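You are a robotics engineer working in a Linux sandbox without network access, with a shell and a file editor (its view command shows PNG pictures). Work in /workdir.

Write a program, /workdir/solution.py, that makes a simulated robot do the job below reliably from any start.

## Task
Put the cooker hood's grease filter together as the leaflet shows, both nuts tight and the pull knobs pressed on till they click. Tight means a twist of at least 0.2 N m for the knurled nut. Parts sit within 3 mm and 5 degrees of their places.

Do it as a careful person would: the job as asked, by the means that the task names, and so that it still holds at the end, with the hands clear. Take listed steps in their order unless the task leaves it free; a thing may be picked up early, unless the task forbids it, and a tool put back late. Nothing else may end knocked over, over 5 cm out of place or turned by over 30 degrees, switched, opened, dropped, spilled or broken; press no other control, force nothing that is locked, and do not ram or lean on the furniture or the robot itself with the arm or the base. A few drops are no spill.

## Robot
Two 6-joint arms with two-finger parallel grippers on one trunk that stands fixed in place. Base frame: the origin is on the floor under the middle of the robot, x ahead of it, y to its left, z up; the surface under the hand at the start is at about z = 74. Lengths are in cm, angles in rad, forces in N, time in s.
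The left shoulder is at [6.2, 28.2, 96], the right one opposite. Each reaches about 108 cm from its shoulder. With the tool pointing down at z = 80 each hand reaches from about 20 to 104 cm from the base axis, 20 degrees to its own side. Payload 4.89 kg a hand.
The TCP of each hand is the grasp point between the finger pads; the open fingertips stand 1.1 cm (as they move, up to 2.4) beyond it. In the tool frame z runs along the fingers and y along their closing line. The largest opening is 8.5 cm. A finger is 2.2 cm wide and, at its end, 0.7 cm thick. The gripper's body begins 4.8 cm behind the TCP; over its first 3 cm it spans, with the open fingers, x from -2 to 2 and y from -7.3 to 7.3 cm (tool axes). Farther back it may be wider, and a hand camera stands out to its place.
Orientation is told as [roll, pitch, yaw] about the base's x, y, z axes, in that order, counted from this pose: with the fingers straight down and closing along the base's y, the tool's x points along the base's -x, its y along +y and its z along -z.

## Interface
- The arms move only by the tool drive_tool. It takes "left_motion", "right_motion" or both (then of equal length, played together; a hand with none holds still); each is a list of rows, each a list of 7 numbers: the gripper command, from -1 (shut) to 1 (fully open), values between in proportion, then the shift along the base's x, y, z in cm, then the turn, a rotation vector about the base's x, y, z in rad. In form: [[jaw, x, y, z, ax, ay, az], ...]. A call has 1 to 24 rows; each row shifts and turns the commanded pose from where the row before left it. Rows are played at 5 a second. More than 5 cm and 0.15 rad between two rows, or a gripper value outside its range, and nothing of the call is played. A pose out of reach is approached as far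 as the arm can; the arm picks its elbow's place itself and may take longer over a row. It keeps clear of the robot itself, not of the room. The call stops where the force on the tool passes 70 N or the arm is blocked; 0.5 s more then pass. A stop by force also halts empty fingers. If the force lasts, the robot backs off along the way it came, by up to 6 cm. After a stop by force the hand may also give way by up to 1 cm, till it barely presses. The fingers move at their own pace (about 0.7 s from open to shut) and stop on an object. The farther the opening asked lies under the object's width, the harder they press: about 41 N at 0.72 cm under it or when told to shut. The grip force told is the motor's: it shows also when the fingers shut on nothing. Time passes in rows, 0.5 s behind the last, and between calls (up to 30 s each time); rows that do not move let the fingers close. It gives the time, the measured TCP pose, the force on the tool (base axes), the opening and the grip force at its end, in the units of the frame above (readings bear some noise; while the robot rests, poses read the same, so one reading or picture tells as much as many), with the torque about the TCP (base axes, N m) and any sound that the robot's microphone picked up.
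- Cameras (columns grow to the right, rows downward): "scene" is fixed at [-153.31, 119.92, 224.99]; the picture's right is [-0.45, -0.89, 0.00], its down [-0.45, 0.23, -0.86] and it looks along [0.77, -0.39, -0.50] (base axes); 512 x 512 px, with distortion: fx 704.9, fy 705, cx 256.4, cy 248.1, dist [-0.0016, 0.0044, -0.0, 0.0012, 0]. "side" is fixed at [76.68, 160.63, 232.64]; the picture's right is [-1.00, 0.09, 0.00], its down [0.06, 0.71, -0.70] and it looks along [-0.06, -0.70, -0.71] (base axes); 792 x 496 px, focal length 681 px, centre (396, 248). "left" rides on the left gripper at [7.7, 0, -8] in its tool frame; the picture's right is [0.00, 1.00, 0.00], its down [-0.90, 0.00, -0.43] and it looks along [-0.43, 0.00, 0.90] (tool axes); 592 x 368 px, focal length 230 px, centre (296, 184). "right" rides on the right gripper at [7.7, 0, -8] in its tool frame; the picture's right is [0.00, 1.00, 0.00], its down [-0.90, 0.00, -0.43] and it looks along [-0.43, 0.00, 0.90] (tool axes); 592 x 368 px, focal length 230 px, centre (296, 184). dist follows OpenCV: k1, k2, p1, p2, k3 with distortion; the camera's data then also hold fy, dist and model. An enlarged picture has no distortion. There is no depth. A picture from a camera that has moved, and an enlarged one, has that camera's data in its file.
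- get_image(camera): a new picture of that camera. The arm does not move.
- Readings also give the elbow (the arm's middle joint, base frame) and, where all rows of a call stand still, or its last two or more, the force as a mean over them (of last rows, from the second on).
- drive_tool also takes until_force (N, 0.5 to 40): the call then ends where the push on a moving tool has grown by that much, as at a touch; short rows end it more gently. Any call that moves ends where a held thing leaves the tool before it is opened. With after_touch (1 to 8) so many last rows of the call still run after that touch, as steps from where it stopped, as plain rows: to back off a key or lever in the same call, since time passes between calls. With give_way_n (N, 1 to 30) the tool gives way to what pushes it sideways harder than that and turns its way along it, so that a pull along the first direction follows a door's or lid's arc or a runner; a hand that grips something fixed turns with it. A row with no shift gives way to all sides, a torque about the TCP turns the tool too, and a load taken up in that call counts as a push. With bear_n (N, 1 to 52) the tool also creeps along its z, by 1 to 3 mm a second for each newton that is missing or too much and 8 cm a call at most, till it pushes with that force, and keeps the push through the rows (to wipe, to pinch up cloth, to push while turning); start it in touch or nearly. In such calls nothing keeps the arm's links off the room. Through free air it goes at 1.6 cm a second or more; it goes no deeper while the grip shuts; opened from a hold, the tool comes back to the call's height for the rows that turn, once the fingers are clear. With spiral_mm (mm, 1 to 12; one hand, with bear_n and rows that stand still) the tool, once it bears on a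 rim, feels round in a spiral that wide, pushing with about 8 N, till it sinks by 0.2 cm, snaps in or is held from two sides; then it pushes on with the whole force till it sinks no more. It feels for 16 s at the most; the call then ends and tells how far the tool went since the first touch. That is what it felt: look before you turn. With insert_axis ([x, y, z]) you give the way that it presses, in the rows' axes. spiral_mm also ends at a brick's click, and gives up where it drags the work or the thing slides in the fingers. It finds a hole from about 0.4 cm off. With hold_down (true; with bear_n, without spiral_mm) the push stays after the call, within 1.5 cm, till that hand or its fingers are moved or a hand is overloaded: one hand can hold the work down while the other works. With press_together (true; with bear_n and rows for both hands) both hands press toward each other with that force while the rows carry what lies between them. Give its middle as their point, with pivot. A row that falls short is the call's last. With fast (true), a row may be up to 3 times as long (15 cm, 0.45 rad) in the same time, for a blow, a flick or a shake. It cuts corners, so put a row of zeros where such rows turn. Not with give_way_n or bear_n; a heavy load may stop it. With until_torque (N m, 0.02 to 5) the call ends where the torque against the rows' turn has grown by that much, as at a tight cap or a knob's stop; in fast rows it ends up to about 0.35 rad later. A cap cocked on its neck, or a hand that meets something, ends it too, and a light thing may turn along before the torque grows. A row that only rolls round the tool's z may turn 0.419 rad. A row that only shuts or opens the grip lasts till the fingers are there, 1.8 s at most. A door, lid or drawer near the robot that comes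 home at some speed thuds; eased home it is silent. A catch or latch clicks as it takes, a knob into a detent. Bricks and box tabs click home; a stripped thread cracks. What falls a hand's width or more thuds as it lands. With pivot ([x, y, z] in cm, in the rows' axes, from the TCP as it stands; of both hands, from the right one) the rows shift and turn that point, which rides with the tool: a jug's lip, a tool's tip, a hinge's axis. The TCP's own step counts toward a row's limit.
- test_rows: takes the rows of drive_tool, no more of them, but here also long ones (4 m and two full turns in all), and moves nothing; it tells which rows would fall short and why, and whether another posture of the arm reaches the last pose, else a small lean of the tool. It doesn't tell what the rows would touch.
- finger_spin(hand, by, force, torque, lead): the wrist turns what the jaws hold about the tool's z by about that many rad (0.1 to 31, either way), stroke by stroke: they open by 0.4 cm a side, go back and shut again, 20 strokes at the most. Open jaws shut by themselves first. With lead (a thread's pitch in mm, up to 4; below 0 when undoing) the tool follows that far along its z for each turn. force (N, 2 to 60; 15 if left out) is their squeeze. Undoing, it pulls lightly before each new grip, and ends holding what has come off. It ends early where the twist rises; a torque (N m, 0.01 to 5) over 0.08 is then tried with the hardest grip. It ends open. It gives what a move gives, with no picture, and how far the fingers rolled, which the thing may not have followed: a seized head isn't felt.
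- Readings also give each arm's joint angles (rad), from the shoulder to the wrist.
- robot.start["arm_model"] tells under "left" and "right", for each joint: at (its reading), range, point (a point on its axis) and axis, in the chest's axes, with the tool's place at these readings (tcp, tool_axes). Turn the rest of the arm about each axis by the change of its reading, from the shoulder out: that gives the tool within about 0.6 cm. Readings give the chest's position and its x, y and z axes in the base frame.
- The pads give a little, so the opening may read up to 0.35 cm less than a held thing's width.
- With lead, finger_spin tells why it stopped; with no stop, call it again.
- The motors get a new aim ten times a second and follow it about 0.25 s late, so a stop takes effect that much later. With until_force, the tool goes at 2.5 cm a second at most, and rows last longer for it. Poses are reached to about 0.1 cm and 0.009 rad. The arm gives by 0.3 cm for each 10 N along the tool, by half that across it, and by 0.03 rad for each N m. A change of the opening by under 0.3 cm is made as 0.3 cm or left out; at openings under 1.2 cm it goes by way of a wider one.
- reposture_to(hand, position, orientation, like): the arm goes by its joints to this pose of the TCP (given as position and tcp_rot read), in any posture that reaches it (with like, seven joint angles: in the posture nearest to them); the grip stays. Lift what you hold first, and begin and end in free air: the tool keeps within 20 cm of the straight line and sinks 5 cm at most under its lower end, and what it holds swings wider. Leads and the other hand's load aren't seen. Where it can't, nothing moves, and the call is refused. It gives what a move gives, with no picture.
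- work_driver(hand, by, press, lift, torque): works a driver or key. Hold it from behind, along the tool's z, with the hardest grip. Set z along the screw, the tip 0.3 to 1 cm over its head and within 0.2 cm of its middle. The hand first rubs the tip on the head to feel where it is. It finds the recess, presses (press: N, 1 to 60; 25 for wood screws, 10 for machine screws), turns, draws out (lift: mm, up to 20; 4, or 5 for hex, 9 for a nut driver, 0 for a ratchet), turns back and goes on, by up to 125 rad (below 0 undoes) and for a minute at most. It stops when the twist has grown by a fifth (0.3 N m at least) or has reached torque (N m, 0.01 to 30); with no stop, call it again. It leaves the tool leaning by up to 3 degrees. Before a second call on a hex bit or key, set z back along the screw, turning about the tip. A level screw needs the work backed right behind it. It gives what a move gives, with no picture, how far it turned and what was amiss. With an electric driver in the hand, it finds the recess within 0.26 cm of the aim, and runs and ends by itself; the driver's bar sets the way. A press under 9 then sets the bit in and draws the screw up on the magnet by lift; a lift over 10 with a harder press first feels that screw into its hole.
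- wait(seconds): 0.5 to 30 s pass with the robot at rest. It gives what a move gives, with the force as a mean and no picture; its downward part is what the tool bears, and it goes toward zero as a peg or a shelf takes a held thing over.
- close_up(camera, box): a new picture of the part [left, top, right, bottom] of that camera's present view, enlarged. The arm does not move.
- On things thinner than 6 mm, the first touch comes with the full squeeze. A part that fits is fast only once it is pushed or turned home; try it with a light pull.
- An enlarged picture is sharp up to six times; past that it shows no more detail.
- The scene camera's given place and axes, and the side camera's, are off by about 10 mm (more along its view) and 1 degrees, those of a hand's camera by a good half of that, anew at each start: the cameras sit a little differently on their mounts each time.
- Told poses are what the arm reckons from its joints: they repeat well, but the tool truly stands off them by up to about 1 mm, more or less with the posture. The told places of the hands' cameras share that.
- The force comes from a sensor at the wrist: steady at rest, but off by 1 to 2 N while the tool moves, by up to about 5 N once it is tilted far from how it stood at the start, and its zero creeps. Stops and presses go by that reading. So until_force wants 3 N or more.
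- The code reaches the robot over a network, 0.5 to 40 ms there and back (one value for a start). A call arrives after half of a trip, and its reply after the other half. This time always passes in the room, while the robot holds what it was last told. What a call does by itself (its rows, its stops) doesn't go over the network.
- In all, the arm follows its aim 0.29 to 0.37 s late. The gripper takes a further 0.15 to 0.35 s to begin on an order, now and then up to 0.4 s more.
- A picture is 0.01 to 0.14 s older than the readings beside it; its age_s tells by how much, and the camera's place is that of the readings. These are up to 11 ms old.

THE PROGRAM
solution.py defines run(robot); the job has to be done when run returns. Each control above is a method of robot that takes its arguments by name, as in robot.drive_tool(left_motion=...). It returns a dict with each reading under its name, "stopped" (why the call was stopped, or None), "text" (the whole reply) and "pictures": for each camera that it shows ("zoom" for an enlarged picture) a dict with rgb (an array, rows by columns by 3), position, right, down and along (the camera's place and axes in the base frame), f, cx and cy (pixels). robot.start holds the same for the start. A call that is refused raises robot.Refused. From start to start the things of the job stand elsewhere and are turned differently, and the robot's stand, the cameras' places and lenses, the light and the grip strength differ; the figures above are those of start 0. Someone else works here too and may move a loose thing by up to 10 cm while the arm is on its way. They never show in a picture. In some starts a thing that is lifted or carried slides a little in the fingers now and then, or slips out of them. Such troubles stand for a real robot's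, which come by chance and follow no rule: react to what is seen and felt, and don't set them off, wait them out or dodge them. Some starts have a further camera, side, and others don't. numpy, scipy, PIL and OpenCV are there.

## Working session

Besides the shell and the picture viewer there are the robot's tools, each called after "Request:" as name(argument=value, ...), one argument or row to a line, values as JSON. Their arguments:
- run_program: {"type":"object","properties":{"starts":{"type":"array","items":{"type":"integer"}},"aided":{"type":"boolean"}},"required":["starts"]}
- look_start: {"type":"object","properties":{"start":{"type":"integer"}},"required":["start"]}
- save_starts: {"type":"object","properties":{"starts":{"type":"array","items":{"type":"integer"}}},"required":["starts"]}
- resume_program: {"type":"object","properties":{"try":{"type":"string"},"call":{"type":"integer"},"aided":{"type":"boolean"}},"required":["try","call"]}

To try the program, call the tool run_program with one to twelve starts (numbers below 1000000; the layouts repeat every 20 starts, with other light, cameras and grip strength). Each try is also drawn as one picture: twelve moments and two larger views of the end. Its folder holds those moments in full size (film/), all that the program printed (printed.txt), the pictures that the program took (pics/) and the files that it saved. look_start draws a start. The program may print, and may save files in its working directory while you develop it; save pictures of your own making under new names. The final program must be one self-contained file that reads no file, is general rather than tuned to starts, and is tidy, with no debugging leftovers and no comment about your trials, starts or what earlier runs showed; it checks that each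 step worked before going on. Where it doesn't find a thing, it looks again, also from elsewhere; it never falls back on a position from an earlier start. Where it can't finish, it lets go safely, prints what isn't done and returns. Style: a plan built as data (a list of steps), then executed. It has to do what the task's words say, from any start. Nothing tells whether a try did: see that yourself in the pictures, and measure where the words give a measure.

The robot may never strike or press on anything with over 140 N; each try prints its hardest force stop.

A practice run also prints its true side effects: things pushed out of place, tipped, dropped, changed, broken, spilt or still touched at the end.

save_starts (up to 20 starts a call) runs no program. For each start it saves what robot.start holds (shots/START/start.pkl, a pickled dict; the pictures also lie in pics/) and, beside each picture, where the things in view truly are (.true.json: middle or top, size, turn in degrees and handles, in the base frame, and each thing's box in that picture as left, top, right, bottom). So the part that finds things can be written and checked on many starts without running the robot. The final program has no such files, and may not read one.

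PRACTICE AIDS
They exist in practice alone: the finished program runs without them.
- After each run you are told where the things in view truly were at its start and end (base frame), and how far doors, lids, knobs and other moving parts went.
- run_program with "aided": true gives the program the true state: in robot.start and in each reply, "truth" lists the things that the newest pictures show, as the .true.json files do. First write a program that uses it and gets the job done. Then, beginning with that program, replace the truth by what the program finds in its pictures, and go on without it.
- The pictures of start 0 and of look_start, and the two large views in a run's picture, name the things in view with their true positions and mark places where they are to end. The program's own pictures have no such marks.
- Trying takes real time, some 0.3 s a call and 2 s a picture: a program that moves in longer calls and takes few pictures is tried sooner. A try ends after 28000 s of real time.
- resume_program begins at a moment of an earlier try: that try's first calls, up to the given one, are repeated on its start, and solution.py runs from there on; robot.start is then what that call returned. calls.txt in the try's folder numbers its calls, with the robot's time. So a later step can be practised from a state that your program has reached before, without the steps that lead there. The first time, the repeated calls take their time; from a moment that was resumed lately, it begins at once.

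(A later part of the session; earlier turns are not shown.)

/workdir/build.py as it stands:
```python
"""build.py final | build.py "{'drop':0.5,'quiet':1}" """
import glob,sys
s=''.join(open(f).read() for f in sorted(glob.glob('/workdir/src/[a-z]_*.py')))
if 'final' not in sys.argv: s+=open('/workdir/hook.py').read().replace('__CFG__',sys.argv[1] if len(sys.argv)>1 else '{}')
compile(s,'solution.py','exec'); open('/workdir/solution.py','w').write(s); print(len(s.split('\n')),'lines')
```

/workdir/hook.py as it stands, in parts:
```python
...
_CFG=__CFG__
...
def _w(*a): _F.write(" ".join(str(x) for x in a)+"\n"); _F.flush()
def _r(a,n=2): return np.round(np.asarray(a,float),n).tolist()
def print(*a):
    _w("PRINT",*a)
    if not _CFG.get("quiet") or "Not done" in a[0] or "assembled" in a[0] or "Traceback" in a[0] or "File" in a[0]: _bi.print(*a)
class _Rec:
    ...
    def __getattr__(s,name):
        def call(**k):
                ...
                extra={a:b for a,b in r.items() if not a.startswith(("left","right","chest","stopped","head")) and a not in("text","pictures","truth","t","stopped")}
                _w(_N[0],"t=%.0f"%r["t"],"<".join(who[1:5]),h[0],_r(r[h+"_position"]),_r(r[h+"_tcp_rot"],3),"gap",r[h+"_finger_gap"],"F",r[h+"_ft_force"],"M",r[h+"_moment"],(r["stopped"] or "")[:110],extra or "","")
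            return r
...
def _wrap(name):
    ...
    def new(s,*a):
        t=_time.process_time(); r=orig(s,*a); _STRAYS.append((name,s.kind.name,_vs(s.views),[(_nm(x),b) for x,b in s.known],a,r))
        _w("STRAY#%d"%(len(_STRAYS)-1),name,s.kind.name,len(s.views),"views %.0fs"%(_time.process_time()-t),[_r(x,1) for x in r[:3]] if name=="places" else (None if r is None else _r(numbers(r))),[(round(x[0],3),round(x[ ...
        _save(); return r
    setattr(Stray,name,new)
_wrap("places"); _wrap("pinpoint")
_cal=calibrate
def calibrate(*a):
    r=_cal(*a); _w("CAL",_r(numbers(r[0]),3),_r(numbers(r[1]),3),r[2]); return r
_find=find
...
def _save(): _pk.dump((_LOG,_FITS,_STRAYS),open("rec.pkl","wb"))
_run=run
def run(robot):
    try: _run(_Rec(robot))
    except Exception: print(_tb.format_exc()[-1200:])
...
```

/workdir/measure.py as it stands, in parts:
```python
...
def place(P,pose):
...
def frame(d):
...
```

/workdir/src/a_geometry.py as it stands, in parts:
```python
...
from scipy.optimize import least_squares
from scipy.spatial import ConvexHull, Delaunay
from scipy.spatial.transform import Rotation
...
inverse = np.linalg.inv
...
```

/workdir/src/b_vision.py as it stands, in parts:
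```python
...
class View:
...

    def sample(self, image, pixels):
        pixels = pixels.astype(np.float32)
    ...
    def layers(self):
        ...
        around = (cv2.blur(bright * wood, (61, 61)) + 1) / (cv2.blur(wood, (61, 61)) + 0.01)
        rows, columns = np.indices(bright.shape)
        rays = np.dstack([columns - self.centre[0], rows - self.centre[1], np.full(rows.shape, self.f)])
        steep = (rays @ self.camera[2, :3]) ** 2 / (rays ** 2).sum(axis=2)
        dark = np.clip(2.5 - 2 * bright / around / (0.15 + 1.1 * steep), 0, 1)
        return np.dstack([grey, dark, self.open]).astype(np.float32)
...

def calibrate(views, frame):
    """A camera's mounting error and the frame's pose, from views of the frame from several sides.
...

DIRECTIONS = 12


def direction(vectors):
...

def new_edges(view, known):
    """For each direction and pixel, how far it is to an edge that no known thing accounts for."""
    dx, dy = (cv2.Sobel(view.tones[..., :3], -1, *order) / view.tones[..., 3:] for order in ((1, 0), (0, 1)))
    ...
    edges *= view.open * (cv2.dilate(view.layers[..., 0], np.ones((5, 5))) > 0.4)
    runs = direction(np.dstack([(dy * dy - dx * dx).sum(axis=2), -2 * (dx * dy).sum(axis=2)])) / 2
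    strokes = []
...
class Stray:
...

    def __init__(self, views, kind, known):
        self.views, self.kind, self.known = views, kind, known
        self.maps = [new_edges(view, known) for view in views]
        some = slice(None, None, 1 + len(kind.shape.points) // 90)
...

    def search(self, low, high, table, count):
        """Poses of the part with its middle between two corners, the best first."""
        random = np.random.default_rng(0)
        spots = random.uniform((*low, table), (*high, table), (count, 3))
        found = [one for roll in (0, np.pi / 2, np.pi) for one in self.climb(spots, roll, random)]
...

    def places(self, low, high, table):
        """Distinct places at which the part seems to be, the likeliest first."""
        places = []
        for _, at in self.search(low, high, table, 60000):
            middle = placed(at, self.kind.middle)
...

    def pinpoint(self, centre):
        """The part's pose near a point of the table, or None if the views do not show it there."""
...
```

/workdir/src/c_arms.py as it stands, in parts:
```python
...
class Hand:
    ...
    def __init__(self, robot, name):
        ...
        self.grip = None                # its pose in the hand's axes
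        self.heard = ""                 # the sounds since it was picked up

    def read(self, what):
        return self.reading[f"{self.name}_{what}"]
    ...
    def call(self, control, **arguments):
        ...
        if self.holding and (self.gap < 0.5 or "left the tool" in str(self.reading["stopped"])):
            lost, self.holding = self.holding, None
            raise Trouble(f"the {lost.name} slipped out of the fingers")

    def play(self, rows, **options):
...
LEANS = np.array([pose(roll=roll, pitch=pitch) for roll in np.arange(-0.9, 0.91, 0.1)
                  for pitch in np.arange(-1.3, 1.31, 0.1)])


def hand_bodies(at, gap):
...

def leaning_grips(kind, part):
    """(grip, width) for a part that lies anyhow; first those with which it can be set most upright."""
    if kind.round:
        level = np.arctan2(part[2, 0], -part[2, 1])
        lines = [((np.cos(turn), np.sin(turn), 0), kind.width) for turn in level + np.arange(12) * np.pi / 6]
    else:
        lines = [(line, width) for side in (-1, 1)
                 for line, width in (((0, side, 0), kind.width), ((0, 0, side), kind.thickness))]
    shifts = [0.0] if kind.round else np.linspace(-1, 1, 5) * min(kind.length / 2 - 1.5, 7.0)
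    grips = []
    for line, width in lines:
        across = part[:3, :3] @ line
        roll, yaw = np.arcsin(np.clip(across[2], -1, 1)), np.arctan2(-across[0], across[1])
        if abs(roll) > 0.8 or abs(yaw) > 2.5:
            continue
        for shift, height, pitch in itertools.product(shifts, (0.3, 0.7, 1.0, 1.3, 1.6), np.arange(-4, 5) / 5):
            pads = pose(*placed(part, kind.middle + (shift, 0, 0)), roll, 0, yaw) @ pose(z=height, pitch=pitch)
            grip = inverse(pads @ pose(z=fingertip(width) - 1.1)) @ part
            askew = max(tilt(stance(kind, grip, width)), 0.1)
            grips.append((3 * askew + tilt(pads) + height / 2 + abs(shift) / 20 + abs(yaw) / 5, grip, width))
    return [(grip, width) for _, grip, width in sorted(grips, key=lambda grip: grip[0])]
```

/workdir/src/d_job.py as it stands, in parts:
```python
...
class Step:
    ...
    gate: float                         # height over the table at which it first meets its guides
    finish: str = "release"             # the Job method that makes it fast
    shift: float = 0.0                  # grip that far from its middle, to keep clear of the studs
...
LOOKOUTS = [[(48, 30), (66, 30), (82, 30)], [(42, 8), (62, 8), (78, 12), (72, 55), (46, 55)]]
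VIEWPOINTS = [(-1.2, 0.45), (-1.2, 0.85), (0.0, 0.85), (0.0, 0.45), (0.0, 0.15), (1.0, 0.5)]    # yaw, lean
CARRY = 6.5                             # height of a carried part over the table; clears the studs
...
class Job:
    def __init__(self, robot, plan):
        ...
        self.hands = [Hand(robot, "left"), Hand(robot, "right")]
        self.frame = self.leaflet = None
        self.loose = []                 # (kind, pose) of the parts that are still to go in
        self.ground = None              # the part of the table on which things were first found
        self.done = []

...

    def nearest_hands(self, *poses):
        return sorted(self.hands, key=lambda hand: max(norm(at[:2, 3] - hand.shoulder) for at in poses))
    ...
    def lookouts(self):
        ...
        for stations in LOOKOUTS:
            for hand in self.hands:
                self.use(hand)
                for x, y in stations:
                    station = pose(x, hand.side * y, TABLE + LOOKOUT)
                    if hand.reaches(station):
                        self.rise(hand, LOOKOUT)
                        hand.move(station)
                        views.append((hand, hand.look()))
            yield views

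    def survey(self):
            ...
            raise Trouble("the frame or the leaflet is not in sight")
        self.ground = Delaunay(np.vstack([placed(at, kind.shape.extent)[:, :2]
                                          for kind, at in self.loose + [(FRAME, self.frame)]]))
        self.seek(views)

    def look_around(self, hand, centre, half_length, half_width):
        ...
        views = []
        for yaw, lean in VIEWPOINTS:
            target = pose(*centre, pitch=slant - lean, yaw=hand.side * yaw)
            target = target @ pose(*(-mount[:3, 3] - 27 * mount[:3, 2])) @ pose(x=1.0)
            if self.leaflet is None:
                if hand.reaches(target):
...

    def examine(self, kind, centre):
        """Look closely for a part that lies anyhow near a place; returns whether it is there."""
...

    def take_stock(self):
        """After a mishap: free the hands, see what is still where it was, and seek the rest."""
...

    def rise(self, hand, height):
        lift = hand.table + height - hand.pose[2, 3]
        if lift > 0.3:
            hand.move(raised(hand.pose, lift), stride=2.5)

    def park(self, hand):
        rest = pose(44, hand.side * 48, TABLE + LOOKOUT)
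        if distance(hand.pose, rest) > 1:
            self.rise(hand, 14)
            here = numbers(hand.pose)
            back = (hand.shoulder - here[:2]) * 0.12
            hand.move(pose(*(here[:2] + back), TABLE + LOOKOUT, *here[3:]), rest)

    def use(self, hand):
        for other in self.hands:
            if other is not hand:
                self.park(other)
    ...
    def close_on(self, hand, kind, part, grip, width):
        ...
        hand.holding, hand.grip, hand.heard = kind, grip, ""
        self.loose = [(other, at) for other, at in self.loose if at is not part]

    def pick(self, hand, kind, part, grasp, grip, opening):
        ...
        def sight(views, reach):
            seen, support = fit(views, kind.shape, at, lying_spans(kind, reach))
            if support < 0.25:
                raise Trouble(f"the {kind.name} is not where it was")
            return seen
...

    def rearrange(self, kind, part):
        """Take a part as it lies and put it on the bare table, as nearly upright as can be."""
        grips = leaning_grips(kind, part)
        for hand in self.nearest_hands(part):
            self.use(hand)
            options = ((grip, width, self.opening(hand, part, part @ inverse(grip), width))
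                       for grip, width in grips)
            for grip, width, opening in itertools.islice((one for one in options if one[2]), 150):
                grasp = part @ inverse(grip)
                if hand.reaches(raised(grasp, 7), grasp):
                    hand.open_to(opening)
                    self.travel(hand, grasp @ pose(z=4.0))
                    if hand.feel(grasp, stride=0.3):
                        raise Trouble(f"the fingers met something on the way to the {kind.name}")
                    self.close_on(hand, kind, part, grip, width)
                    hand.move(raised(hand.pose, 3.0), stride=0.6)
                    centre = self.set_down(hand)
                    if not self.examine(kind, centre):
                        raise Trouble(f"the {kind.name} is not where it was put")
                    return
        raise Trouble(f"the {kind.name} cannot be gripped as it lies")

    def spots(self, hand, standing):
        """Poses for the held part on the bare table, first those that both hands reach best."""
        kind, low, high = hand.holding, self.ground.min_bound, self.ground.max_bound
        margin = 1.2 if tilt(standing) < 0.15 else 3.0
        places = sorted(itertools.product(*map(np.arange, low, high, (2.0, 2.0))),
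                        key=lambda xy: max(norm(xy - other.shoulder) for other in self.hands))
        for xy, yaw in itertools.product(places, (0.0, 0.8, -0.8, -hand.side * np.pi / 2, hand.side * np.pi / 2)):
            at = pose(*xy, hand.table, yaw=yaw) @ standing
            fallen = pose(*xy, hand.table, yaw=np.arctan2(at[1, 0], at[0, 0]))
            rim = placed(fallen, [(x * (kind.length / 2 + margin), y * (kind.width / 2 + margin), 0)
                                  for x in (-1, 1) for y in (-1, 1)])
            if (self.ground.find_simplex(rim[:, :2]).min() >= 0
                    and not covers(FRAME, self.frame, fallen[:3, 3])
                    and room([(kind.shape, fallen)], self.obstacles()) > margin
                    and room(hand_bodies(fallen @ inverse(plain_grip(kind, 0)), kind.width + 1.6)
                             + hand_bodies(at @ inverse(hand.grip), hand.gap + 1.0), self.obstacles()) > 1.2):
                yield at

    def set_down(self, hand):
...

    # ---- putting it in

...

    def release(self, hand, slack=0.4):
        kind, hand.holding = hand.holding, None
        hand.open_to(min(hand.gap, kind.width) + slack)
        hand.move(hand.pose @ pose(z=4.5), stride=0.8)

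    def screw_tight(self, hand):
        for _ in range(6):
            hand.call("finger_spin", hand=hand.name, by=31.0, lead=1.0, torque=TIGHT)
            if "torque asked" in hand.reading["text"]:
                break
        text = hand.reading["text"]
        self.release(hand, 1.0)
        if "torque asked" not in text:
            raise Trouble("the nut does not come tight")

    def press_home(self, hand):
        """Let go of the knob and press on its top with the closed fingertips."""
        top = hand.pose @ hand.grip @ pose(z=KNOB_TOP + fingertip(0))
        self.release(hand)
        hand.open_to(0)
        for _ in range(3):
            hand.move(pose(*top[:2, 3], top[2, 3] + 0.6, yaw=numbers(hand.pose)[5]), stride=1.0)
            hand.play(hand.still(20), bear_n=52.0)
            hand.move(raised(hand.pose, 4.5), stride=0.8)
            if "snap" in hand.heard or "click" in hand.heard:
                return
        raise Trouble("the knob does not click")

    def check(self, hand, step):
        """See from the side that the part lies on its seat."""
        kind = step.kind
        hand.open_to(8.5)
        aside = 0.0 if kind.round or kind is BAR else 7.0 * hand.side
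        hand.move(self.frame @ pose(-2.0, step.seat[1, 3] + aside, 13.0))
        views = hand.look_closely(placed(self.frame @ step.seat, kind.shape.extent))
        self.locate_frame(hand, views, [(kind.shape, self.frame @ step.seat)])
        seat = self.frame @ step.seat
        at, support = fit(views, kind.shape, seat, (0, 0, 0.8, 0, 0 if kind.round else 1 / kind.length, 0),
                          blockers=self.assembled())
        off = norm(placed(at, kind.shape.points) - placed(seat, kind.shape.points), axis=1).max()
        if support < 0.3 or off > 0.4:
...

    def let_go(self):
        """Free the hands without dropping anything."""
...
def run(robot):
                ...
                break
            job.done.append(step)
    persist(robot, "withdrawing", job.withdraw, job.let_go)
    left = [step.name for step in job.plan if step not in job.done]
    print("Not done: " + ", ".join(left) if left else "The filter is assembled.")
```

```bash
cd /workdir && cp -r src tmp/src_v2 && python3 - <<'EOF'
import re
def sub(path, old, new, count=1):
    s=open(path).read(); assert s.count(old)>=1, old[:60]; open(path,'w').write(s.replace(old,new,count))
A,B,C,D='src/a_geometry.py','src/b_vision.py','src/c_arms.py','src/d_job.py'
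sub(A,"from scipy.spatial import ConvexHull, Delaunay","from scipy.spatial import ConvexHull")

# table top
sub(B,'''def calibrate(views, frame):''','''class TableTop:
    """The table's outline, from where the views show wood."""

    def __init__(self, views, height):
        xs, ys = np.arange(10.0, 150.0), np.arange(-110.0, 110.0)
        maps = np.array([view.from_above(xs, ys, height) for view in views])
        looks, grey = maps[..., 2].sum(axis=0), (maps[..., 2] * maps[..., 0]).sum(axis=0)
        patches, count = ndimage.label(ndimage.binary_opening(grey < 0.3 * looks - 0.1, np.ones((7, 7))))
        if not count:
            raise Trouble("the table is not in sight")
        j, i = np.nonzero(patches == np.bincount(patches[patches > 0]).argmax())
        hull = ConvexHull(np.c_[xs[i], ys[j]])
        self.height, self.sides, self.low, self.high = height, hull.equations, hull.min_bound, hull.max_bound

    def inside(self, points):
        """How far inside the outline points lie."""
        return -(points[..., :2] @ self.sides[:, :2].T + self.sides[:, 2]).max(axis=-1)


def calibrate(views, frame):''')
sub(B,'''        rows, columns = np.indices(bright.shape)
        rays = np.dstack([columns - self.centre[0], rows - self.centre[1], np.full(rows.shape, self.f)])
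        steep = (rays @ self.camera[2, :3]) ** 2 / (rays ** 2).sum(axis=2)
''','''        steep = self.rays(*np.indices(bright.shape))[..., 2] ** 2
''')
sub(B,'''    def sample(self, image, pixels):''','''    def rays(self, rows, columns):
        """The directions in which pixels look, in the base frame."""
        local = np.stack([columns - self.centre[0], rows - self.centre[1], np.full(rows.shape, self.f)], -1)
        return local @ self.camera[:3, :3].T / norm(local, axis=-1, keepdims=True)

    def sample(self, image, pixels):''')
sub(B,'''def new_edges(view, known):
    """For each direction and pixel, how far it is to an edge that no known thing accounts for."""''','''def new_edges(view, known, top):
    """For each direction and pixel, how far it is to an edge on the table that no known thing explains."""''')
sub(B,'''    runs = direction(np.dstack(''','''    eye, rays = view.camera[:3, 3], view.rays(*np.nonzero(edges))
    spots = eye + rays * (top.height - eye[2]) / np.minimum(rays[:, 2:], -0.01)
    edges[edges > 0] = top.inside(spots) > 1.0
    runs = direction(np.dstack(''')
sub(B,'''    def __init__(self, views, kind, known):
        self.views, self.kind, self.known = views, kind, known
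        self.maps = [new_edges(view, known) for view in views]''','''    def __init__(self, views, kind, known, top):
        self.views, self.kind, self.known, self.top = views, kind, known, top
        self.maps = [new_edges(view, known, top) for view in views]''')
sub(B,'''    def search(self, low, high, table, count):
        """Poses of the part with its middle between two corners, the best first."""
        random = np.random.default_rng(0)
        spots = random.uniform((*low, table), (*high, table), (count, 3))''','''    def search(self, low, high, count):
        """Poses of the part with its middle between two corners, the best first."""
        random = np.random.default_rng(0)
        spots = random.uniform((*low, self.top.height), (*high, self.top.height), (count, 3))''')
sub(B,'''    def places(self, low, high, table):''','''    def places(self):''')
sub(B,"self.search(low, high, table, 60000)","self.search(self.top.low, self.top.high, 60000)")
s=open(B).read(); i=s.index("    def pinpoint(self, centre):")
s=s[:i]+'''    def guesses(self, centre):
        """(score, support, pose) of the poses near a place that fit best."""
        for _, rough in self.search(centre[:2] - NEAR, centre[:2] + NEAR, 15000):
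            at, support = fit(self.views, self.kind.shape, rough, (0.15, 0.15, 0.15, 0, 0, 0),
                              (0, 0, 0, 0.1, 0.1, 0.1), self.known)
            score = self.score(placed(at, [self.kind.middle]), Rotation.from_matrix([at[:3, :3]]), 0.04)[0]
            yield score / len(self.views), support, at

    def pinpoint(self, centre):
        """The part's pose near a place, or None if the views do not show it there."""
        score, support, at = max(self.guesses(centre), key=lambda guess: guess[0] * guess[1])
        return at if support > 0.25 and score > 0.05 else None
'''
s=s.replace("DIRECTIONS = 12\n","DIRECTIONS = 12\nNEAR = 6.0                              # how far from a place a part is looked for\n")
open(B,'w').write(s)
EOF
cat > t11.py <<'EOF'
"""table outline bench"""
from show import *
for s in (2,3,6,7,9,10,13):
    LOG,FITS,ST=rec(f'016_start{s}',True)
    st=[x for x in ST if x[0]=='places'][0]
    V=[getview(LOG,*v) for v in st[2]]
    for n in (6,16):
        t=time.time(); T=TableTop(V[:n],74.0); print(s,n,T.low,T.high,len(T.sides),'%.1fs'%(time.time()-t),end=' | ')
    def wr(v):
        sm=cv2.GaussianBlur(v.rgb.astype(np.float32),(0,0),.8); red=(sm[...,0]-sm[...,2])/(sm.sum(2)+12); return np.percentile(red[v.open>0],85)
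    print(np.round(sorted(wr(v) for v in V),2)[[0,1,8,-1]])
EOF
python3 t11.py
```

```text
2 6 [ 48. -18.] [114.  69.] 11 0.1s | 2 16 [ 48. -18.] [118.  69.] 10 0.2s | [0.29 0.29 0.33 0.36]
3 6 [ 44. -64.] [113.  16.] 8 0.1s | 3 16 [44. -6.] [113.  64.] 6 0.2s | [0.28 0.28 0.3  0.33]
6 6 [ 49. -59.] [118.  23.] 6 0.1s | 6 16 [ 49. -60.] [118.  23.] 8 0.2s | [0.26 0.26 0.3  0.32]
7 6 [ 48. -54.] [118.  74.] 6 0.1s | 7 16 [ 49. -54.] [118.  74.] 4 0.2s | [0.24 0.26 0.29 0.31]
9 6 [ 34. -59.] [103.   9.] 7 0.1s | 9 16 [ 34. -59.] [103.   9.] 8 0.2s | [0.29 0.3  0.33 0.35]
10 6 [ 48. -74.] [118. -27.] 12 0.1s | 10 16 [ 49. -16.] [118.  54.] 7 0.2s | [0.28 0.29 0.31 0.32]
13 6 [49. -9.] [118.  69.] 8 0.1s | 13 16 [49. -7.] [118.  69.] 8 0.2s | [0.28 0.28 0.3  0.34]
```

```bash
cd /workdir && python3 - <<'EOF'
def sub(path, old, new, count=1):
    s=open(path).read(); assert s.count(old)>=1, old[:60]; open(path,'w').write(s.replace(old,new,count))
B='src/b_vision.py'
sub(B,'''        patches, count = ndimage.label(ndimage.binary_opening(grey < 0.3 * looks - 0.1, np.ones((7, 7))))
        if not count:
            raise Trouble("the table is not in sight")
        j, i = np.nonzero(patches == np.bincount(patches[patches > 0]).argmax())
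''','''        j, i = np.nonzero(ndimage.binary_opening(grey < 0.3 * looks - 0.1, np.ones((8, 8))))
        if not len(i):
            raise Trouble("the table is not in sight")
''')
EOF
python3 t11.py; ls runs | tr '\n' ' '
```

```text
2 6 [ 49. -60.] [118.  69.] 7 0.1s | 2 16 [ 48. -60.] [118.  69.] 8 0.2s | [0.29 0.29 0.33 0.36]
3 6 [ 44. -64.] [113.  64.] 5 0.1s | 3 16 [ 44. -64.] [113.  64.] 4 0.2s | [0.28 0.28 0.3  0.33]
6 6 [ 49. -59.] [118.  69.] 4 0.1s | 6 16 [ 49. -60.] [118.  69.] 6 0.2s | [0.26 0.26 0.3  0.32]
7 6 [ 49. -54.] [118.  74.] 4 0.1s | 7 16 [ 49. -54.] [118.  74.] 4 0.2s | [0.24 0.26 0.29 0.31]
9 6 [ 34. -59.] [103.  70.] 6 0.1s | 9 16 [ 34. -59.] [103.  70.] 6 0.2s | [0.29 0.3  0.33 0.35]
10 6 [ 48. -74.] [114.  54.] 6 0.1s | 10 16 [ 49. -74.] [118.  54.] 5 0.2s | [0.28 0.29 0.31 0.32]
13 6 [ 49. -59.] [118.  69.] 4 0.1s | 13 16 [ 49. -59.] [118.  69.] 5 0.2s | [0.28 0.28 0.3  0.34]
002_start0 003_start0 004_start0 005_start0 006_start0 007_start12 007_start14 007_start15 007_start17 007_start18 007_start2 007_start3 007_start6 007_start7 007_start9 008_start0 009_start0 010_start0 011_start0 012_start0 013_start0 014_start1 014_start4 014_start5 014_start8 015_start10 015_start11 015_start13 015_start14 015_start16 015_start17 015_start19 015_start2 015_start3 015_start6 015_start7 015_start9 016_start10 016_start13 016_start2 016_start3 016_start6 016_start7 016_start9 
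```

```bash
cd /workdir && python3 - <<'EOF'
def sub(path, old, new, count=1):
    s=open(path).read(); assert s.count(old)>=1, old[:60]; open(path,'w').write(s.replace(old,new,count))
def between(path, start, end, new):
    s=open(path).read(); i=s.index(start); j=s.index(end,i); open(path,'w').write(s[:i]+new+s[j:])
A,B,C,D='src/a_geometry.py','src/b_vision.py','src/c_arms.py','src/d_job.py'

# ---- hand
sub(C,'''        self.heard = ""                 # the sounds since it was picked up
''','''        self.heard = ""                 # the sounds since it was picked up
        self.parted = {}                # kind: where the last such part left the fingers
''')
sub(C,'''            lost, self.holding = self.holding, None
            raise Trouble(f"the {lost.name} slipped out of the fingers")
''','''            raise Trouble(f"the {self.part_with().name} slipped out of the fingers")

    def part_with(self):
        """Note where the held part leaves the fingers; returns its kind."""
        kind, self.holding = self.holding, None
        self.parted[kind] = placed(self.pose @ self.grip, kind.middle)
        return kind
''')
between(C,"def leaning_grips","    return [(grip, width) for _, grip",'''def leaning_grips(kind, part):
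    """(grip, width) for a part that lies anyhow; first those with which it can be set most upright."""
    if kind.round:
        level = np.arctan2(part[2, 0], -part[2, 1])
        lines = [((np.cos(turn), np.sin(turn), 0), kind.width) for turn in level + np.arange(12) * np.pi / 6]
        shifts = (-0.55, 0.0, 0.55)
    else:
        lines = [(line, width) for side in (-1, 1)
                 for line, width in (((0, side, 0), kind.width), ((0, 0, side), kind.thickness))]
        shifts = np.linspace(-1, 1, 5) * min(kind.length / 2 - 1.5, 7.0)
    grips = []
    for line, width in lines:
        across = part[:3, :3] @ line
        roll, yaw = np.arcsin(np.clip(across[2], -1, 1)), np.arctan2(-across[0], across[1])
        if abs(roll) > 0.8 or abs(yaw) > 2.5:
            continue
        for shift, height, pitch in itertools.product(shifts, HEIGHTS, np.arange(-4, 5) / 5):
            along, aside = (0.0, shift) if kind.round else (shift, 0.0)
            pads = pose(*placed(part, kind.middle + (along, 0, 0)), roll, 0, yaw) @ pose(aside, 0, height, 0, pitch)
            grip = inverse(pads @ pose(z=fingertip(width) - 1.1)) @ part
            askew = max(tilt(stance(kind, grip, width)), 0.1)
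            cost = 3 * askew + tilt(pads) + height / 2 + abs(along) / 20 + abs(aside) + abs(yaw) / 5
            grips.append((cost, grip, width))
''')
sub(C,'''                  for pitch in np.arange(-1.3, 1.31, 0.1)])
''','''                  for pitch in np.arange(-1.3, 1.31, 0.1)])
HEIGHTS = (0.3, 0.7, 1.0, 1.3, 1.6)     # of the pads' middle over a part's middle
''')

# ---- job
sub(D,'''    finish: str = "release"             # the Job method that makes it fast''','''    finish: str = "lay_in"              # the Job method that makes it fast and checks it''')
sub(D,'''VIEWPOINTS = [(-1.2, 0.45), (-1.2, 0.85), (0.0, 0.85), (0.0, 0.45), (0.0, 0.15), (1.0, 0.5)]    # yaw, lean''',
'''VIEWPOINTS = [(-1.2, 0.45), (-1.2, 0.85), (0.0, 0.85), (0.0, 0.45), (0.0, 0.15), (1.0, 0.5),
              (0.5, 0.85), (0.0, 1.1), (-0.6, 1.0), (-0.6, 0.65)]       # yaw and lean; six are used''')
sub(D,'''        self.frame = self.leaflet = None
        self.loose = []                 # (kind, pose) of the parts that are still to go in
        self.ground = None              # the part of the table on which things were first found
''','''        self.top = self.frame = self.leaflet = None
        self.loose = []                 # (kind, pose) of the parts that are still to go in
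''')
between(D,"            for hand in self.hands:\n                self.use(hand)\n                for x, y in stations","            yield views",'''            for hand in self.hands:
                self.use(hand)
                self.rise(hand, LOOKOUT)
                for x, y in stations:
                    station = pose(x, hand.side * y, hand.table + LOOKOUT)
                    if hand.reaches(station):
                        hand.move(station)
                        views.append((hand, hand.look()))
''')
between(D,"        self.ground = Delaunay","        self.seek(views)","")
sub(D,'''        for yaw, lean in VIEWPOINTS:
''','''        for yaw, lean in VIEWPOINTS:
            if len(views) == 6:
                break
''')
between(D,"    def examine(self","    def take_stock",'''    def examine(self, kind, place):
        """Look closely for a part that lies anyhow near a place; returns whether it is there."""
        centre, size = pose(*place[:2], self.table + 1.5), min(kind.length / 2 + NEAR, 14)
        hand = self.nearest_hands(centre)[0]
        views = self.look_around(hand, centre[:3, 3], size, size)
        if len(views) < 2:
            return False
        if distance(centre, self.frame) < 15:
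            self.locate_frame(hand, views, [])
        at = Stray(views, kind, self.obstacles(), self.top).pinpoint(place)
        if at is not None:
            self.loose.append((kind, at))
        return at is not None

    def suspects(self, kind, views):
        """Where a part may be: where it left a hand, where the views seem to show it, or in the frame."""
        yield from [hand.parted.pop(kind) for hand in self.hands if kind in hand.parted]
        yield from Stray(views, kind, self.obstacles(), self.top).places()[:3]
        yield from placed(self.frame, [(0, y, 0) for y in (-10, 0, 10)])

    def seek(self, views):
        """Search for the parts whose places are not known."""
        self.top = TableTop(views, self.table)
        for kind in self.missing():
            any(self.examine(kind, place) for place in self.suspects(kind, views))

''')
between(D,"    def rise(self","    def use(self",'''    def rise(self, hand, height):
        """Lift a hand to a height over the table; once over the parts, draw the arm in a little."""
        here = hand.pose
        lift = hand.table + height - here[2, 3]
        if lift > 0.3:
            straight = np.clip(hand.table + 10 - here[2, 3], 0, lift)
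            inward = (hand.shoulder - here[:2, 3]) * 0.005 * (lift - straight)
            hand.move(raised(here, straight), pose(*inward, lift) @ here, stride=2.5)

    def park(self, hand):
        rest = pose(44, hand.side * 48, hand.table + LOOKOUT)
        if distance(hand.pose, rest) > 1:
            self.rise(hand, LOOKOUT)
            hand.move(rest)

''')
between(D,"    def rearrange(self","    # ---- putting it in",'''    def rearrange(self, kind, part):
        """Take a part as it lies and put it on the bare table, as nearly upright as can be."""
        grips = leaning_grips(kind, part)
        for hand in self.nearest_hands(part):
            self.use(hand)
            options = ((grip, width, self.opening(hand, part, part @ inverse(grip), width))
                       for grip, width in grips)
            for grip, width, opening in itertools.islice((one for one in options if one[2]), 150):
                grasp = part @ inverse(grip)
                if hand.reaches(raised(grasp, 7), grasp):
                    hand.open_to(opening)
                    self.travel(hand, grasp @ pose(z=4.0))
                    if hand.feel(grasp, stride=0.3):
                        raise Trouble(f"the fingers met something on the way to the {kind.name}")
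                    self.close_on(hand, kind, part, grip, width)
                    hand.move(raised(hand.pose, 3.0), stride=0.6)
                    return self.set_down(hand)
        return self.drag(kind, part)

    def drag(self, kind, part):
        """Press the closed fingertips on a part that they cannot get round, and draw it into the open."""
        hand, others = self.nearest_hands(part)[0], self.obstacles(but=part)

        def freedom(way):
            return sum(min(room([(kind.shape, pose(*(step * way)) @ part)], others), 2.0) for step in (1, 2, 3))

        way = max((np.array([np.cos(turn), np.sin(turn)]) for turn in np.arange(12) * np.pi / 6), key=freedom)
        middle = placed(part, kind.middle)
        touch = pose(*middle[:2], middle[2] + fingertip(0), yaw=(numbers(part)[5] + np.pi / 2) % np.pi - np.pi / 2)
        self.use(hand)
        hand.open_to(0)
        self.travel(hand, raised(touch, 3.0))
        hand.feel(raised(touch, -1.0))
        self.forget(part)
        hand.play(hand.still(5) + hand.rows([pose(*(3 * way)) @ hand.aim], 0.25, 0.1), bear_n=6.0)
        hand.move(raised(hand.pose, 4.5), stride=0.8)
        return middle + (*(2 * way), 0)

    def spots(self, hand, standing):
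        """Where on the bare table the held part can be stood, and where it will then fall flat."""
        kind, rise = hand.holding, standing[2, 0]
        margin = 1.2 if tilt(standing) < 0.15 else 3.0
        slide = np.sign(rise) * kind.length / 2 * (1 - np.sqrt(1 - min(rise ** 2, 1)))
        places = sorted(itertools.product(*map(np.arange, self.top.low, self.top.high, (2.5, 2.5))),
                        key=lambda xy: max(norm(xy - other.shoulder) for other in self.hands))
        for xy, turn in itertools.product(places, (0, 1, -1, -2 * hand.side, 2 * hand.side)):
            at = pose(*xy, hand.table, yaw=turn * np.pi / 4) @ standing
            flat = pose(*xy, hand.table, yaw=np.arctan2(at[1, 0], at[0, 0]))
            fallen = flat @ pose(x=slide)
            if (self.top.inside(placed(fallen, kind.shape.extent)).min() > 2 * margin + 1
                    and not covers(FRAME, self.frame, fallen[:3, 3])
                    and not covers(LEAFLET, self.leaflet, fallen[:3, 3])
                    and room([(kind.shape, flat), (kind.shape, fallen)], self.obstacles()) > margin
                    and room(hand_bodies(fallen @ inverse(plain_grip(kind, 0)), kind.width + 1.6)
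                             + hand_bodies(at @ inverse(hand.grip), hand.gap + 1.0), self.obstacles()) > 1.2):
                yield at, fallen

    def set_down(self, hand):
        """Put the held part on the bare table; returns about where it is then."""
        kind, tried = hand.holding, []
        for at, fallen in itertools.islice(self.spots(hand, stance(kind, hand.grip, hand.gap)), 300):
            target = at @ inverse(hand.grip)
            if all(distance(at, other) > 8 for other in tried) and hand.reaches(raised(target, 7), target):
                self.travel(hand, raised(target, 3.5))
                hand.feel(raised(target, -0.5))
                if hand.pose[2, 3] < target[2, 3] + 0.8:
                    self.release(hand, 1.0)
                    return fallen[:3, 3]
                tried.append(at)
        raise Trouble(f"there is no room to lay the {kind.name} down")

    def put_right(self, kind, part):
        """Make a part lie better, and find it again."""
        if not self.examine(kind, self.rearrange(kind, part)):
            raise Trouble(f"the {kind.name} is not where it was put")

''')
sub(D,'''        self.loose = [(other, at) for other, at in self.loose if at is not part]
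''','''        self.forget(part)
''')
sub(D,'''    def nearest_hands(self''','''    def forget(self, part):
        self.loose = [(kind, at) for kind, at in self.loose if at is not part]

    def nearest_hands(self''')
sub(D,"        if support < 0.25:\n            raise Trouble(f\"the {kind.name} is not seen in the fingers\")","        if support < 0.15:\n            raise Trouble(f\"the {kind.name} is not seen in the fingers\")")
between(D,"    def release(self","    def let_go",'''    def release(self, hand, slack=0.4):
        kind = hand.part_with()
        hand.open_to(min(hand.gap, kind.width) + slack)
        hand.move(hand.pose @ pose(z=4.5), stride=0.8)

    def check(self, hand, step):
        """See from the side that the part lies on its seat; look from further places if in doubt."""
        kind = step.kind
        hand.open_to(8.5)
        aside = 0.0 if kind.round or kind is BAR else 7.0
        for x, y in ((-2.0, aside), (-5.0, aside + 4.0), (0.0, aside + 6.0)):
            hand.move(self.frame @ pose(x, step.seat[1, 3] + y * hand.side, 13.0))
            views = hand.look_closely(placed(self.frame @ step.seat, kind.shape.extent))
            self.locate_frame(hand, views, [(kind.shape, self.frame @ step.seat)])
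            seat = self.frame @ step.seat
            at, support = fit(views, kind.shape, seat, (0, 0, 0.8, 0, 0 if kind.round else 1 / kind.length, 0),
                              blockers=self.assembled())
            off = norm(placed(at, kind.shape.points) - placed(seat, kind.shape.points), axis=1).max()
            if support > 0.3 and off < 0.4:
                return
        raise Trouble(f"the {kind.name} does not lie on its seat")

    def lay_in(self, hand, step):
        self.release(hand)
        self.check(hand, step)

    def screw_tight(self, hand, step):
        for _ in range(6):
            hand.call("finger_spin", hand=hand.name, by=31.0, lead=1.0, torque=TIGHT)
            tight = "torque asked" in hand.reading["text"]
            if tight:
                break
        self.release(hand, 1.0)
        if not tight:
            raise Trouble("the nut does not come tight")
        self.check(hand, step)

    def press_home(self, hand, step):
        """Let go of the knob and press on its top with the closed fingertips till it clicks."""
        top = hand.pose @ hand.grip @ pose(z=step.kind.shape.extent[:, 2].max() + fingertip(0))
        self.release(hand)
        hand.open_to(0)
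        for _ in range(3):
            hand.move(pose(*top[:2, 3], top[2, 3] + 0.6, yaw=numbers(hand.pose)[5]), stride=1.0)
            hand.play(hand.still(20), bear_n=52.0)
            hand.move(raised(hand.pose, 4.5), stride=0.8)
            if "snap" in hand.heard or "click" in hand.heard:
                return
        raise Trouble("the knob does not click")

    def perform(self, step):
        """Do one step of the plan, after putting right any part that lies askew."""
        for _ in range(6):
            parts = sorted((at for kind, at in self.loose if kind is step.kind),
                           key=lambda at: distance(at, self.frame))
            seated = [at for at in parts if self.sits_in(step, at)]
            askew = [(kind, at) for kind, at in self.loose
                     if not self.lies_ready(kind, at) and not any(at is one for one in seated)]
            if askew:
                self.put_right(*askew[0])
                continue
            if not parts:
                raise Trouble(f"no {step.kind.name} is in sight")
            if seated and not step.kind.round:
                self.forget(seated[0])
                break
            hand = self.fetch(step, seated or parts)
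            if hand is None and seated:
                raise Trouble(f"the {step.kind.name} cannot be gripped again")
            if hand is None:
                self.put_right(step.kind, parts[0])
                continue
            if not seated:
                self.insert(hand, step)
            getattr(self, step.finish)(hand, step)
            break
        else:
            raise Trouble(f"no {step.kind.name} can be brought to its place")
        self.done.append(step)
        for hand in self.hands:
            hand.parted.pop(step.kind, None)

''')
sub(D,'''                break
            job.done.append(step)
''','''                break
''')
sub(D,"top = hand.pose @ hand.grip @ pose(z=step.kind.shape.extent[:, 2].max() + fingertip(0))","top = self.frame @ step.seat @ pose(z=KNOB_TOP + fingertip(0))")
EOF
python3 -c "import devlib"; grep -n "def press_home" -A 14 src/d_job.py
```

```text
486:    def press_home(self, hand, step):
487-        """Let go of the knob and press on its top with the closed fingertips till it clicks."""
488-        top = self.frame @ step.seat @ pose(z=KNOB_TOP + fingertip(0))
489-        self.release(hand)
490-        hand.open_to(0)
491-        for _ in range(3):
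492-            hand.move(pose(*top[:2, 3], top[2, 3] + 0.6, yaw=numbers(hand.pose)[5]), stride=1.0)
493-            hand.play(hand.still(20), bear_n=52.0)
494-            hand.move(raised(hand.pose, 4.5), stride=0.8)
495-            if "snap" in hand.heard or "click" in hand.heard:
496-                return
497-        raise Trouble("the knob does not click")
498-
499-    def perform(self, step):
500-        """Do one step of the plan, after putting right any part that lies askew."""
```

```bash
cd /workdir && python3 - <<'EOF'
def sub(path, old, new, count=1):
    s=open(path).read(); assert s.count(old)>=1, old[:60]; open(path,'w').write(s.replace(old,new,count))
D='src/d_job.py'
sub(D,"top = self.frame @ step.seat @ pose(z=KNOB_TOP + fingertip(0))","top = hand.pose @ hand.grip @ pose(z=KNOB_TOP + fingertip(0))")
sub(D,'raise Trouble("the knob does not click")','raise Trouble(f"the {step.kind.name} does not click")')
sub(D,'raise Trouble("the nut does not come tight")','raise Trouble(f"the {step.kind.name} does not come tight")')
H='hook.py'
sub(H,'''    if not _CFG.get("quiet") or "Not done" in a[0] or "assembled" in a[0] or "Traceback" in a[0] or "File" in a[0]: _bi.print(*a)''','''    if not _CFG.get("quiet") or any(k in str(a[0]) for k in ("Not done","assembled","Traceback","File")): _bi.print(*a)''')
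sub(H,''',[(round(x[0],3),round(x[1],2)) for x in s.results[::4]] if name!="places" else "")''',''',[_r(x[:2],3) for x in sorted(s.results,key=lambda g:-g[0]*g[1])[::4]] if name!="places" else "")''')
sub(H,'''_wrap("places"); _wrap("pinpoint")''','''_wrap("places"); _wrap("pinpoint")
_gs=Stray.guesses
def _guesses(s,c): s.results=list(_gs(s,c)); return s.results
Stray.guesses=_guesses''')
sub(H,'''_run=run
def run(robot):
    try: _run(_Rec(robot))''','''def _tumble(job,kind,a,b,axis):
    part=min((at for k,at in job.loose if k is kind),key=lambda at:at[0,3]); hand=job.nearest_hands(part)[0]; job.use(hand)
    for turn in (np.arange(-3,4)*0.5 if kind.round else (0,np.pi)):
        x,y,z,_,_,yaw=numbers(part); p=pose(x,y,hand.table,yaw=turn+(0 if kind.round else yaw))
        g=p@pose(0,0,kind.middle[2]+0.7,0,a if axis==1 else 0)@pose(z=fingertip(kind.width)-1.1)
        op=abs(numbers(g)[5])<1.7 and job.opening(hand,part,g,kind.width)
        if op and hand.reaches(raised(g,7),g): break
    else: return _w("PRINT no tumble grip")
    hand.open_to(op); job.travel(hand,g@pose(z=4)); hand.feel(g,stride=0.3); job.close_on(hand,kind,part,inverse(g)@p,kind.width); hand.move(raised(hand.pose,3),stride=0.6)
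    lean=pose(pitch=b) if axis==1 else pose(roll=b); st=lean@hand.grip
    low=min(lowest(kind.shape,st),hand_lowest(lean,kind.width+2)); st=pose(*-placed(st,kind.middle)[:2],0.4-low)@st
    for at,_ in itertools.islice(job.spots(hand,st),300):
        t=at@inverse(hand.grip)
        if hand.reaches(raised(t,7),t): job.travel(hand,t); job.release(hand,1.5); return
    _w("PRINT no tumble spot")
def _scenario(robot):
    job=Job(robot,make_plan()); persist(robot,"survey",job.survey,job.let_go)
    def tidy():
        for _ in range(6):
            askew=[(k,at) for k,at in job.loose if not job.lies_ready(k,at)]
            if not askew:
                if job.missing(): raise Trouble("missing")
                return
            job.put_right(*askew[0])
        raise Trouble("still askew")
    for name,*what in _CFG["scenario"]:
        kind=_KINDS[name]; _w("STEP",name,what,_N[0])
        try:
            if what[0]=="drag":
                part=min((at for k,at in job.loose if k is kind),key=lambda at:at[0,3]); _w("PRINT from",_r(numbers(part))); _w("PRINT to",_r(job.drag(kind,part)))
            else: _tumble(job,kind,*what)
        except Trouble as t: _w("PRINT",t)
        job.take_stock(); print(name,what,persist(robot,name,tidy,job.take_stock))
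    job.withdraw()
_run=_scenario if "scenario" in _CFG else run
def run(robot):
    try: _run(_Rec(robot))''')
sub(H,'''                _w(_N[0],"t=%.0f"''','''                _w(_N[0],"t=%.0f"''')
EOF
python3 build.py "{'scenario':[('nut',-0.7,1.2,1),('knob',-0.7,1.2,1),('knob',0,1.2,1),('trough','drag'),('nut','drag'),('knob','drag'),('baffle','drag')]}" && python3 -c "import solution"
```

```text
1588 lines
```

Request:
run_program(
  starts=[3,12],
)

```text
start 3: the program ran to its end; ended at 766 s after 580 calls; force stops 0; side effects: trough on the floor; picture: runs/017_start3/film.png
truly, at the start (base frame, cm): filter frame middle [69.4, -1.7, 76.4], turned -90.0 degrees; grease trough middle [52.9, 18.7, 74.7], turned -83.0 degrees; grease trough middle [55.3, 25.0, 74.7], turned 81.0 degrees; grease trough middle [57.1, 36.8, 74.7], turned -179.0 degrees; grease trough middle [70.1, 19.0, 74.7], turned -85.0 degrees; grease trough middle [95.7, 28.0, 74.7], turned 172.0 degrees; grease trough middle [74.0, 29.4, 74.7], turned 43.0 degrees; baffle middle [61.6, -21.3, 74.7], turned 96.0 degrees; baffle middle [72.8, -39.6, 74.7], turned -133.0 degrees; baffle middle [54.6, -35.2, 74.7], turned -20.0 degrees; baffle middle [69.2, -28.6, 74.7], turned -85.0 degrees; baffle middle [88.3, -40.0, 74.7], turned -173.0 degrees; clamp bar middle [48.8, -2.3, 75.0], turned -93.0 degrees; knurled nut middle [62.5, -38.8, 74.7], turned 175.0 degrees; pull knob middle [75.2, 46.2, 75.4], turned 79.0 degrees; knurled nut middle [81.9, -8.4, 74.7], turned 134.0 degrees
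truly, at the end (base frame, cm): 
nut [-0.7, 1.2, 1] True
knob [-0.7, 1.2, 1] True
knob [0, 1.2, 1] True
(most recent call last):
  File "solution.py", line 1585, in run
    try: _run(_Rec(robot))
         ~~~~^^^^^^^^^^^^^
  File "solution.py", line 1581, in _scenario
    job.take_stock(); print(name,what,persist(robot,name,tidy,job.take_stock))
    ~~~~~~~~~~~~~~^^
  File "solution.py", line 1090, in take_stock
    self.seek(views)
    ~~~~~~~~~^^^^^^^
  File "solution.py", line 1075, in seek
    any(self.examine(kind, place) for place in self.suspects(kind, views))
    ~~~^^^^^^^^^^^^^^^^^^^^^^^^^^^^^^^^^^^^^^^^^^^^^^^^^^^^^^^^^^^^^^^^^^^
  File "solution.py", line 1075, in <genexpr>
    any(self.examine(kind, place) for place in self.suspects(kind, views))
        ~~~~~~~~~~~~^^^^^^^^^^^^^
  File "solution.py", line 1055, in examine
    views = self.look_around(hand, centre[:3, 3], size, size)
  File "solution.py", line 1028, in look_around
    self.travel(hand, target)
    ~~~~~~~~~~~^^^^^^^^^^^^^^
  File "solution.py", line 1134, in travel
    hand.move(*path, target, stride=3.5)
    ~~~~~~~~~^^^^^^^^^^^^^^^^^^^^^^^^^^^
  File "solution.py", line 776, in move
    raise Trouble(f"the {self.name} hand does not reach so far")
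<run_path>.Trouble: the left hand does not reach so far

start 12: the program ran to its end; ended at 1100 s after 842 calls; force stops 0; side effects: none; picture: runs/017_start12/film.png
truly, at the start (base frame, cm): filter frame middle [71.0, 0.3, 76.4], turned -86.0 degrees; grease trough middle [61.7, 21.2, 74.7], turned -92.0 degrees; grease trough middle [66.9, 39.5, 74.7], turned 91.0 degrees; grease trough middle [58.9, 31.2, 74.7], turned 122.0 degrees; grease trough middle [77.7, 21.1, 74.7], turned -105.0 degrees; grease trough middle [78.6, 28.4, 74.7], turned -94.0 degrees; grease trough middle [76.2, 34.4, 74.7], turned -94.0 degrees; baffle middle [61.3, -20.6, 74.7], turned -71.0 degrees; baffle middle [60.5, -27.5, 74.7], turned -90.0 degrees; baffle middle [73.0, -37.5, 74.7], turned 79.0 degrees; baffle middle [82.0, -19.4, 74.7], turned -85.0 degrees; baffle middle [89.9, -27.4, 74.7], turned 78.0 degrees; clamp bar middle [55.2, 1.2, 75.0], turned -100.0 degrees; knurled nut middle [84.5, -7.2, 74.7], turned 56.0 degrees; pull knob middle [74.5, 46.0, 75.4], turned 129.0 degrees; knurled nut middle [86.1, -36.1, 74.7], turned -140.0 degrees
truly, at the end (base frame, cm): filter frame middle [71.0, 0.3, 76.4], turned -86.0 degrees; grease trough middle [61.7, 21.2, 74.7], turned -92.0 degrees; grease trough middle [66.9, 39.5, 74.7], turned 91.0 degrees; grease trough middle [57.4, 28.8, 74.7], turned 122.0 degrees; grease trough middle [77.7, 21.2, 74.7], turned -104.0 degrees; grease trough middle [78.6, 28.4, 74.7], turned -94.0 degrees; grease trough middle [76.2, 34.4, 74.7], turned -94.0 degrees; baffle middle [61.3, -20.6, 74.7], turned -71.0 degrees; baffle middle [58.2, -29.0, 74.7], turned -90.0 degrees; baffle middle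 [73.0, -37.5, 74.7], turned 79.0 degrees; baffle middle [82.0, -19.4, 74.7], turned -85.0 degrees; baffle middle [89.9, -27.4, 74.7], turned 78.0 degrees; clamp bar middle [55.2, 1.2, 75.0], turned -100.0 degrees; knurled nut middle [87.3, -7.2, 74.7], turned 56.0 degrees; pull knob middle [74.5, 46.0, 75.4], turned 129.0 degrees; knurled nut middle [86.1, -36.1, 74.7], turned -140.0 degrees
nut [-0.7, 1.2, 1] True
knob [-0.7, 1.2, 1] True
knob [0, 1.2, 1] True
trough ['drag'] True
nut ['drag'] True
knob ['drag'] True
baffle ['drag'] True
```

```bash
cd /workdir; for s in 3 12; do echo "== $s"; grep -E "^(STEP|STRAY.*pinpoint|PRINT)" runs/017_start$s/dev.txt | cut -c1-150 | head -24; done; awk '/STEP trough/,0' runs/017_start3/dev.txt | cut -c1-175 | head -12
```

```text
== 3
STEP nut [-0.7, 1.2, 1] 109
PRINT no tumble grip
PRINT nut [-0.7, 1.2, 1] True
STEP knob [-0.7, 1.2, 1] 161
STRAY#0 pinpoint knob 6 views 6s [59.49, -6.31, 74.16, 0.0, -0.0, -0.11] [[0.182, 0.55], [0.175, 0.553], [0.067, 0.343]]
PRINT knob [-0.7, 1.2, 1] True
STEP knob [0, 1.2, 1] 252
STRAY#1 pinpoint knob 6 views 6s [56.29, -7.58, 76.79, 3.14, -0.0, 0.39] [[0.247, 0.444], [0.241, 0.445], [0.236, 0.443]]
STRAY#2 pinpoint knob 6 views 6s [81.13, -21.84, 74.99, -1.08, -0.85, -0.23] [[0.22, 0.549], [0.22, 0.548], [0.218, 0.54]]
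STRAY#3 pinpoint knob 6 views 6s [53.91, 1.13, 73.99, -0.0, 0.0, -2.19] [[0.225, 0.489], [0.221, 0.489], [0.087, 0.112]]
PRINT knob [0, 1.2, 1] True
STEP trough ['drag'] 424
PRINT from [53.01, 18.67, 74.04, 0.0, -0.0, 0.13]
PRINT to [51.28, 17.67, 74.74]
STRAY#5 pinpoint trough 6 views 6s [95.77, 27.99, 74.01, -0.01, -0.0, 1.44] [[0.237, 0.408], [0.237, 0.407], [0.237, 0.408]]
STRAY#7 pinpoint trough 6 views 6s None [[0.0, 0.0], [0.0, 0.0], [0.0, 0.0]]
STRAY#8 pinpoint trough 6 views 6s None [[0.0, 0.0], [0.0, 0.0], [0.0, 0.0]]
PRINT (most recent call last):
== 12
STEP nut [-0.7, 1.2, 1] 109
PRINT no tumble grip
PRINT nut [-0.7, 1.2, 1] True
STEP knob [-0.7, 1.2, 1] 161
PRINT the fingers did not close on the knob
STRAY#1 pinpoint knob 6 views 6s [63.23, 51.77, 73.97, 0.0, 0.0, -1.42] [[0.281, 0.653], [0.276, 0.651], [0.108, 0.287]]
PRINT knob [-0.7, 1.2, 1] True
STEP knob [0, 1.2, 1] 248
STRAY#2 pinpoint knob 6 views 6s None [[-0.049, 0.116], [-0.061, 0.117], [-0.073, 0.132]]
STRAY#4 pinpoint knob 6 views 6s [85.95, 17.64, 76.79, 3.14, 0.0, 2.8] [[0.251, 0.59], [0.25, 0.584], [0.249, 0.582]]
STRAY#5 pinpoint knob 6 views 6s [86.82, 3.83, 74.85, -0.73, 1.13, -2.32] [[0.178, 0.584], [0.174, 0.587], [0.173, 0.582]]
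STRAY#6 pinpoint knob 6 views 6s [57.75, -11.52, 74.07, 0.0, 0.0, -1.05] [[0.249, 0.686], [0.246, 0.686], [0.094, 0.319]]
PRINT knob [0, 1.2, 1] True
STEP trough ['drag'] 491
PRINT from [58.91, 31.21, 74.02, 0.0, -0.0, 0.55]
PRINT to [57.91, 29.48, 74.72]
STRAY#8 pinpoint trough 6 views 6s [57.43, 28.82, 74.01, -0.0, -0.0, 0.55] [[0.291, 0.657], [0.291, 0.656], [0.291, 0.656]]
PRINT trough ['drag'] True
STEP nut ['drag'] 579
PRINT from [84.5, -7.14, 74.02, 0.0, -0.0, 0.0]
PRINT to [86.5, -7.14, 74.72]
STRAY#10 pinpoint nut 6 views 4s [87.33, -7.16, 74.06, -0.0, 0.0, -1.44] [[0.631, 0.706], [0.627, 0.706], [0.628, 0.7]]
PRINT nut ['drag'] True
STEP knob ['drag'] 668
STEP trough ['drag'] 424
PRINT from [53.01, 18.67, 74.04, 0.0, -0.0, 0.13]
425 t=540 play<open_to<drag<_scenario l [51.92, -2.18, 91.76] [0.0, -0.051, 1.002] gap 0.0 F [0.6, 0.2, 0.0] M [-0.01, 0.1, 0.02]   
426 t=544 play<move<travel<drag l [53.04, 18.65, 80.24] [0.0, -0.003, 0.133] gap 0.0 F [0.4, 0.4, 0.5] M [-0.04, 0.1, 0.02]   
427 t=548 play<feel<drag<_scenario l [53.04, 18.63, 76.87] [0.0, -0.004, 0.135] gap 0.0 F [0.0, 0.3, 0.0] M [-0.03, -0.02, 0.01] stopped in row 20 (left hand): the force on th
428 t=552 play<drag<_scenario<run l [50.53, 17.19, 76.84] [0.0, -0.007, 0.134] gap 0.0 F [2.1, 1.4, 5.1] M [0.02, 0.07, -0.01]   
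429 t=555 play<move<drag<_scenario l [50.5, 17.16, 81.13] [0.0, -0.007, 0.134] gap 0.0 F [0.5, 0.4, -1.1] M [-0.06, 0.07, 0.0]   
PRINT to [51.28, 17.67, 74.74]
430 t=561 play<open_to<let_go<take_stock l [50.5, 17.16, 81.11] [0.0, -0.007, 0.126] gap 0.17 F [1.1, 0.5, -1.1] M [-0.07, 0.16, -0.01]   
431 t=562 play<move<rise<let_go l [50.06, 17.41, 85.81] [0.0, -0.007, 0.126] gap 0.2 F [0.4, 0.5, -0.9] M [-0.06, 0.05, -0.01]   
432 t=565 play<move<rise<lookouts l [45.61, 19.97, 105.87] [0.0, -0.007, 0.126] gap 0.29 F [0.5, 0.2, -0.3] M [0.0, 0.07, 0.0]   
433 test left every row is in reach
```

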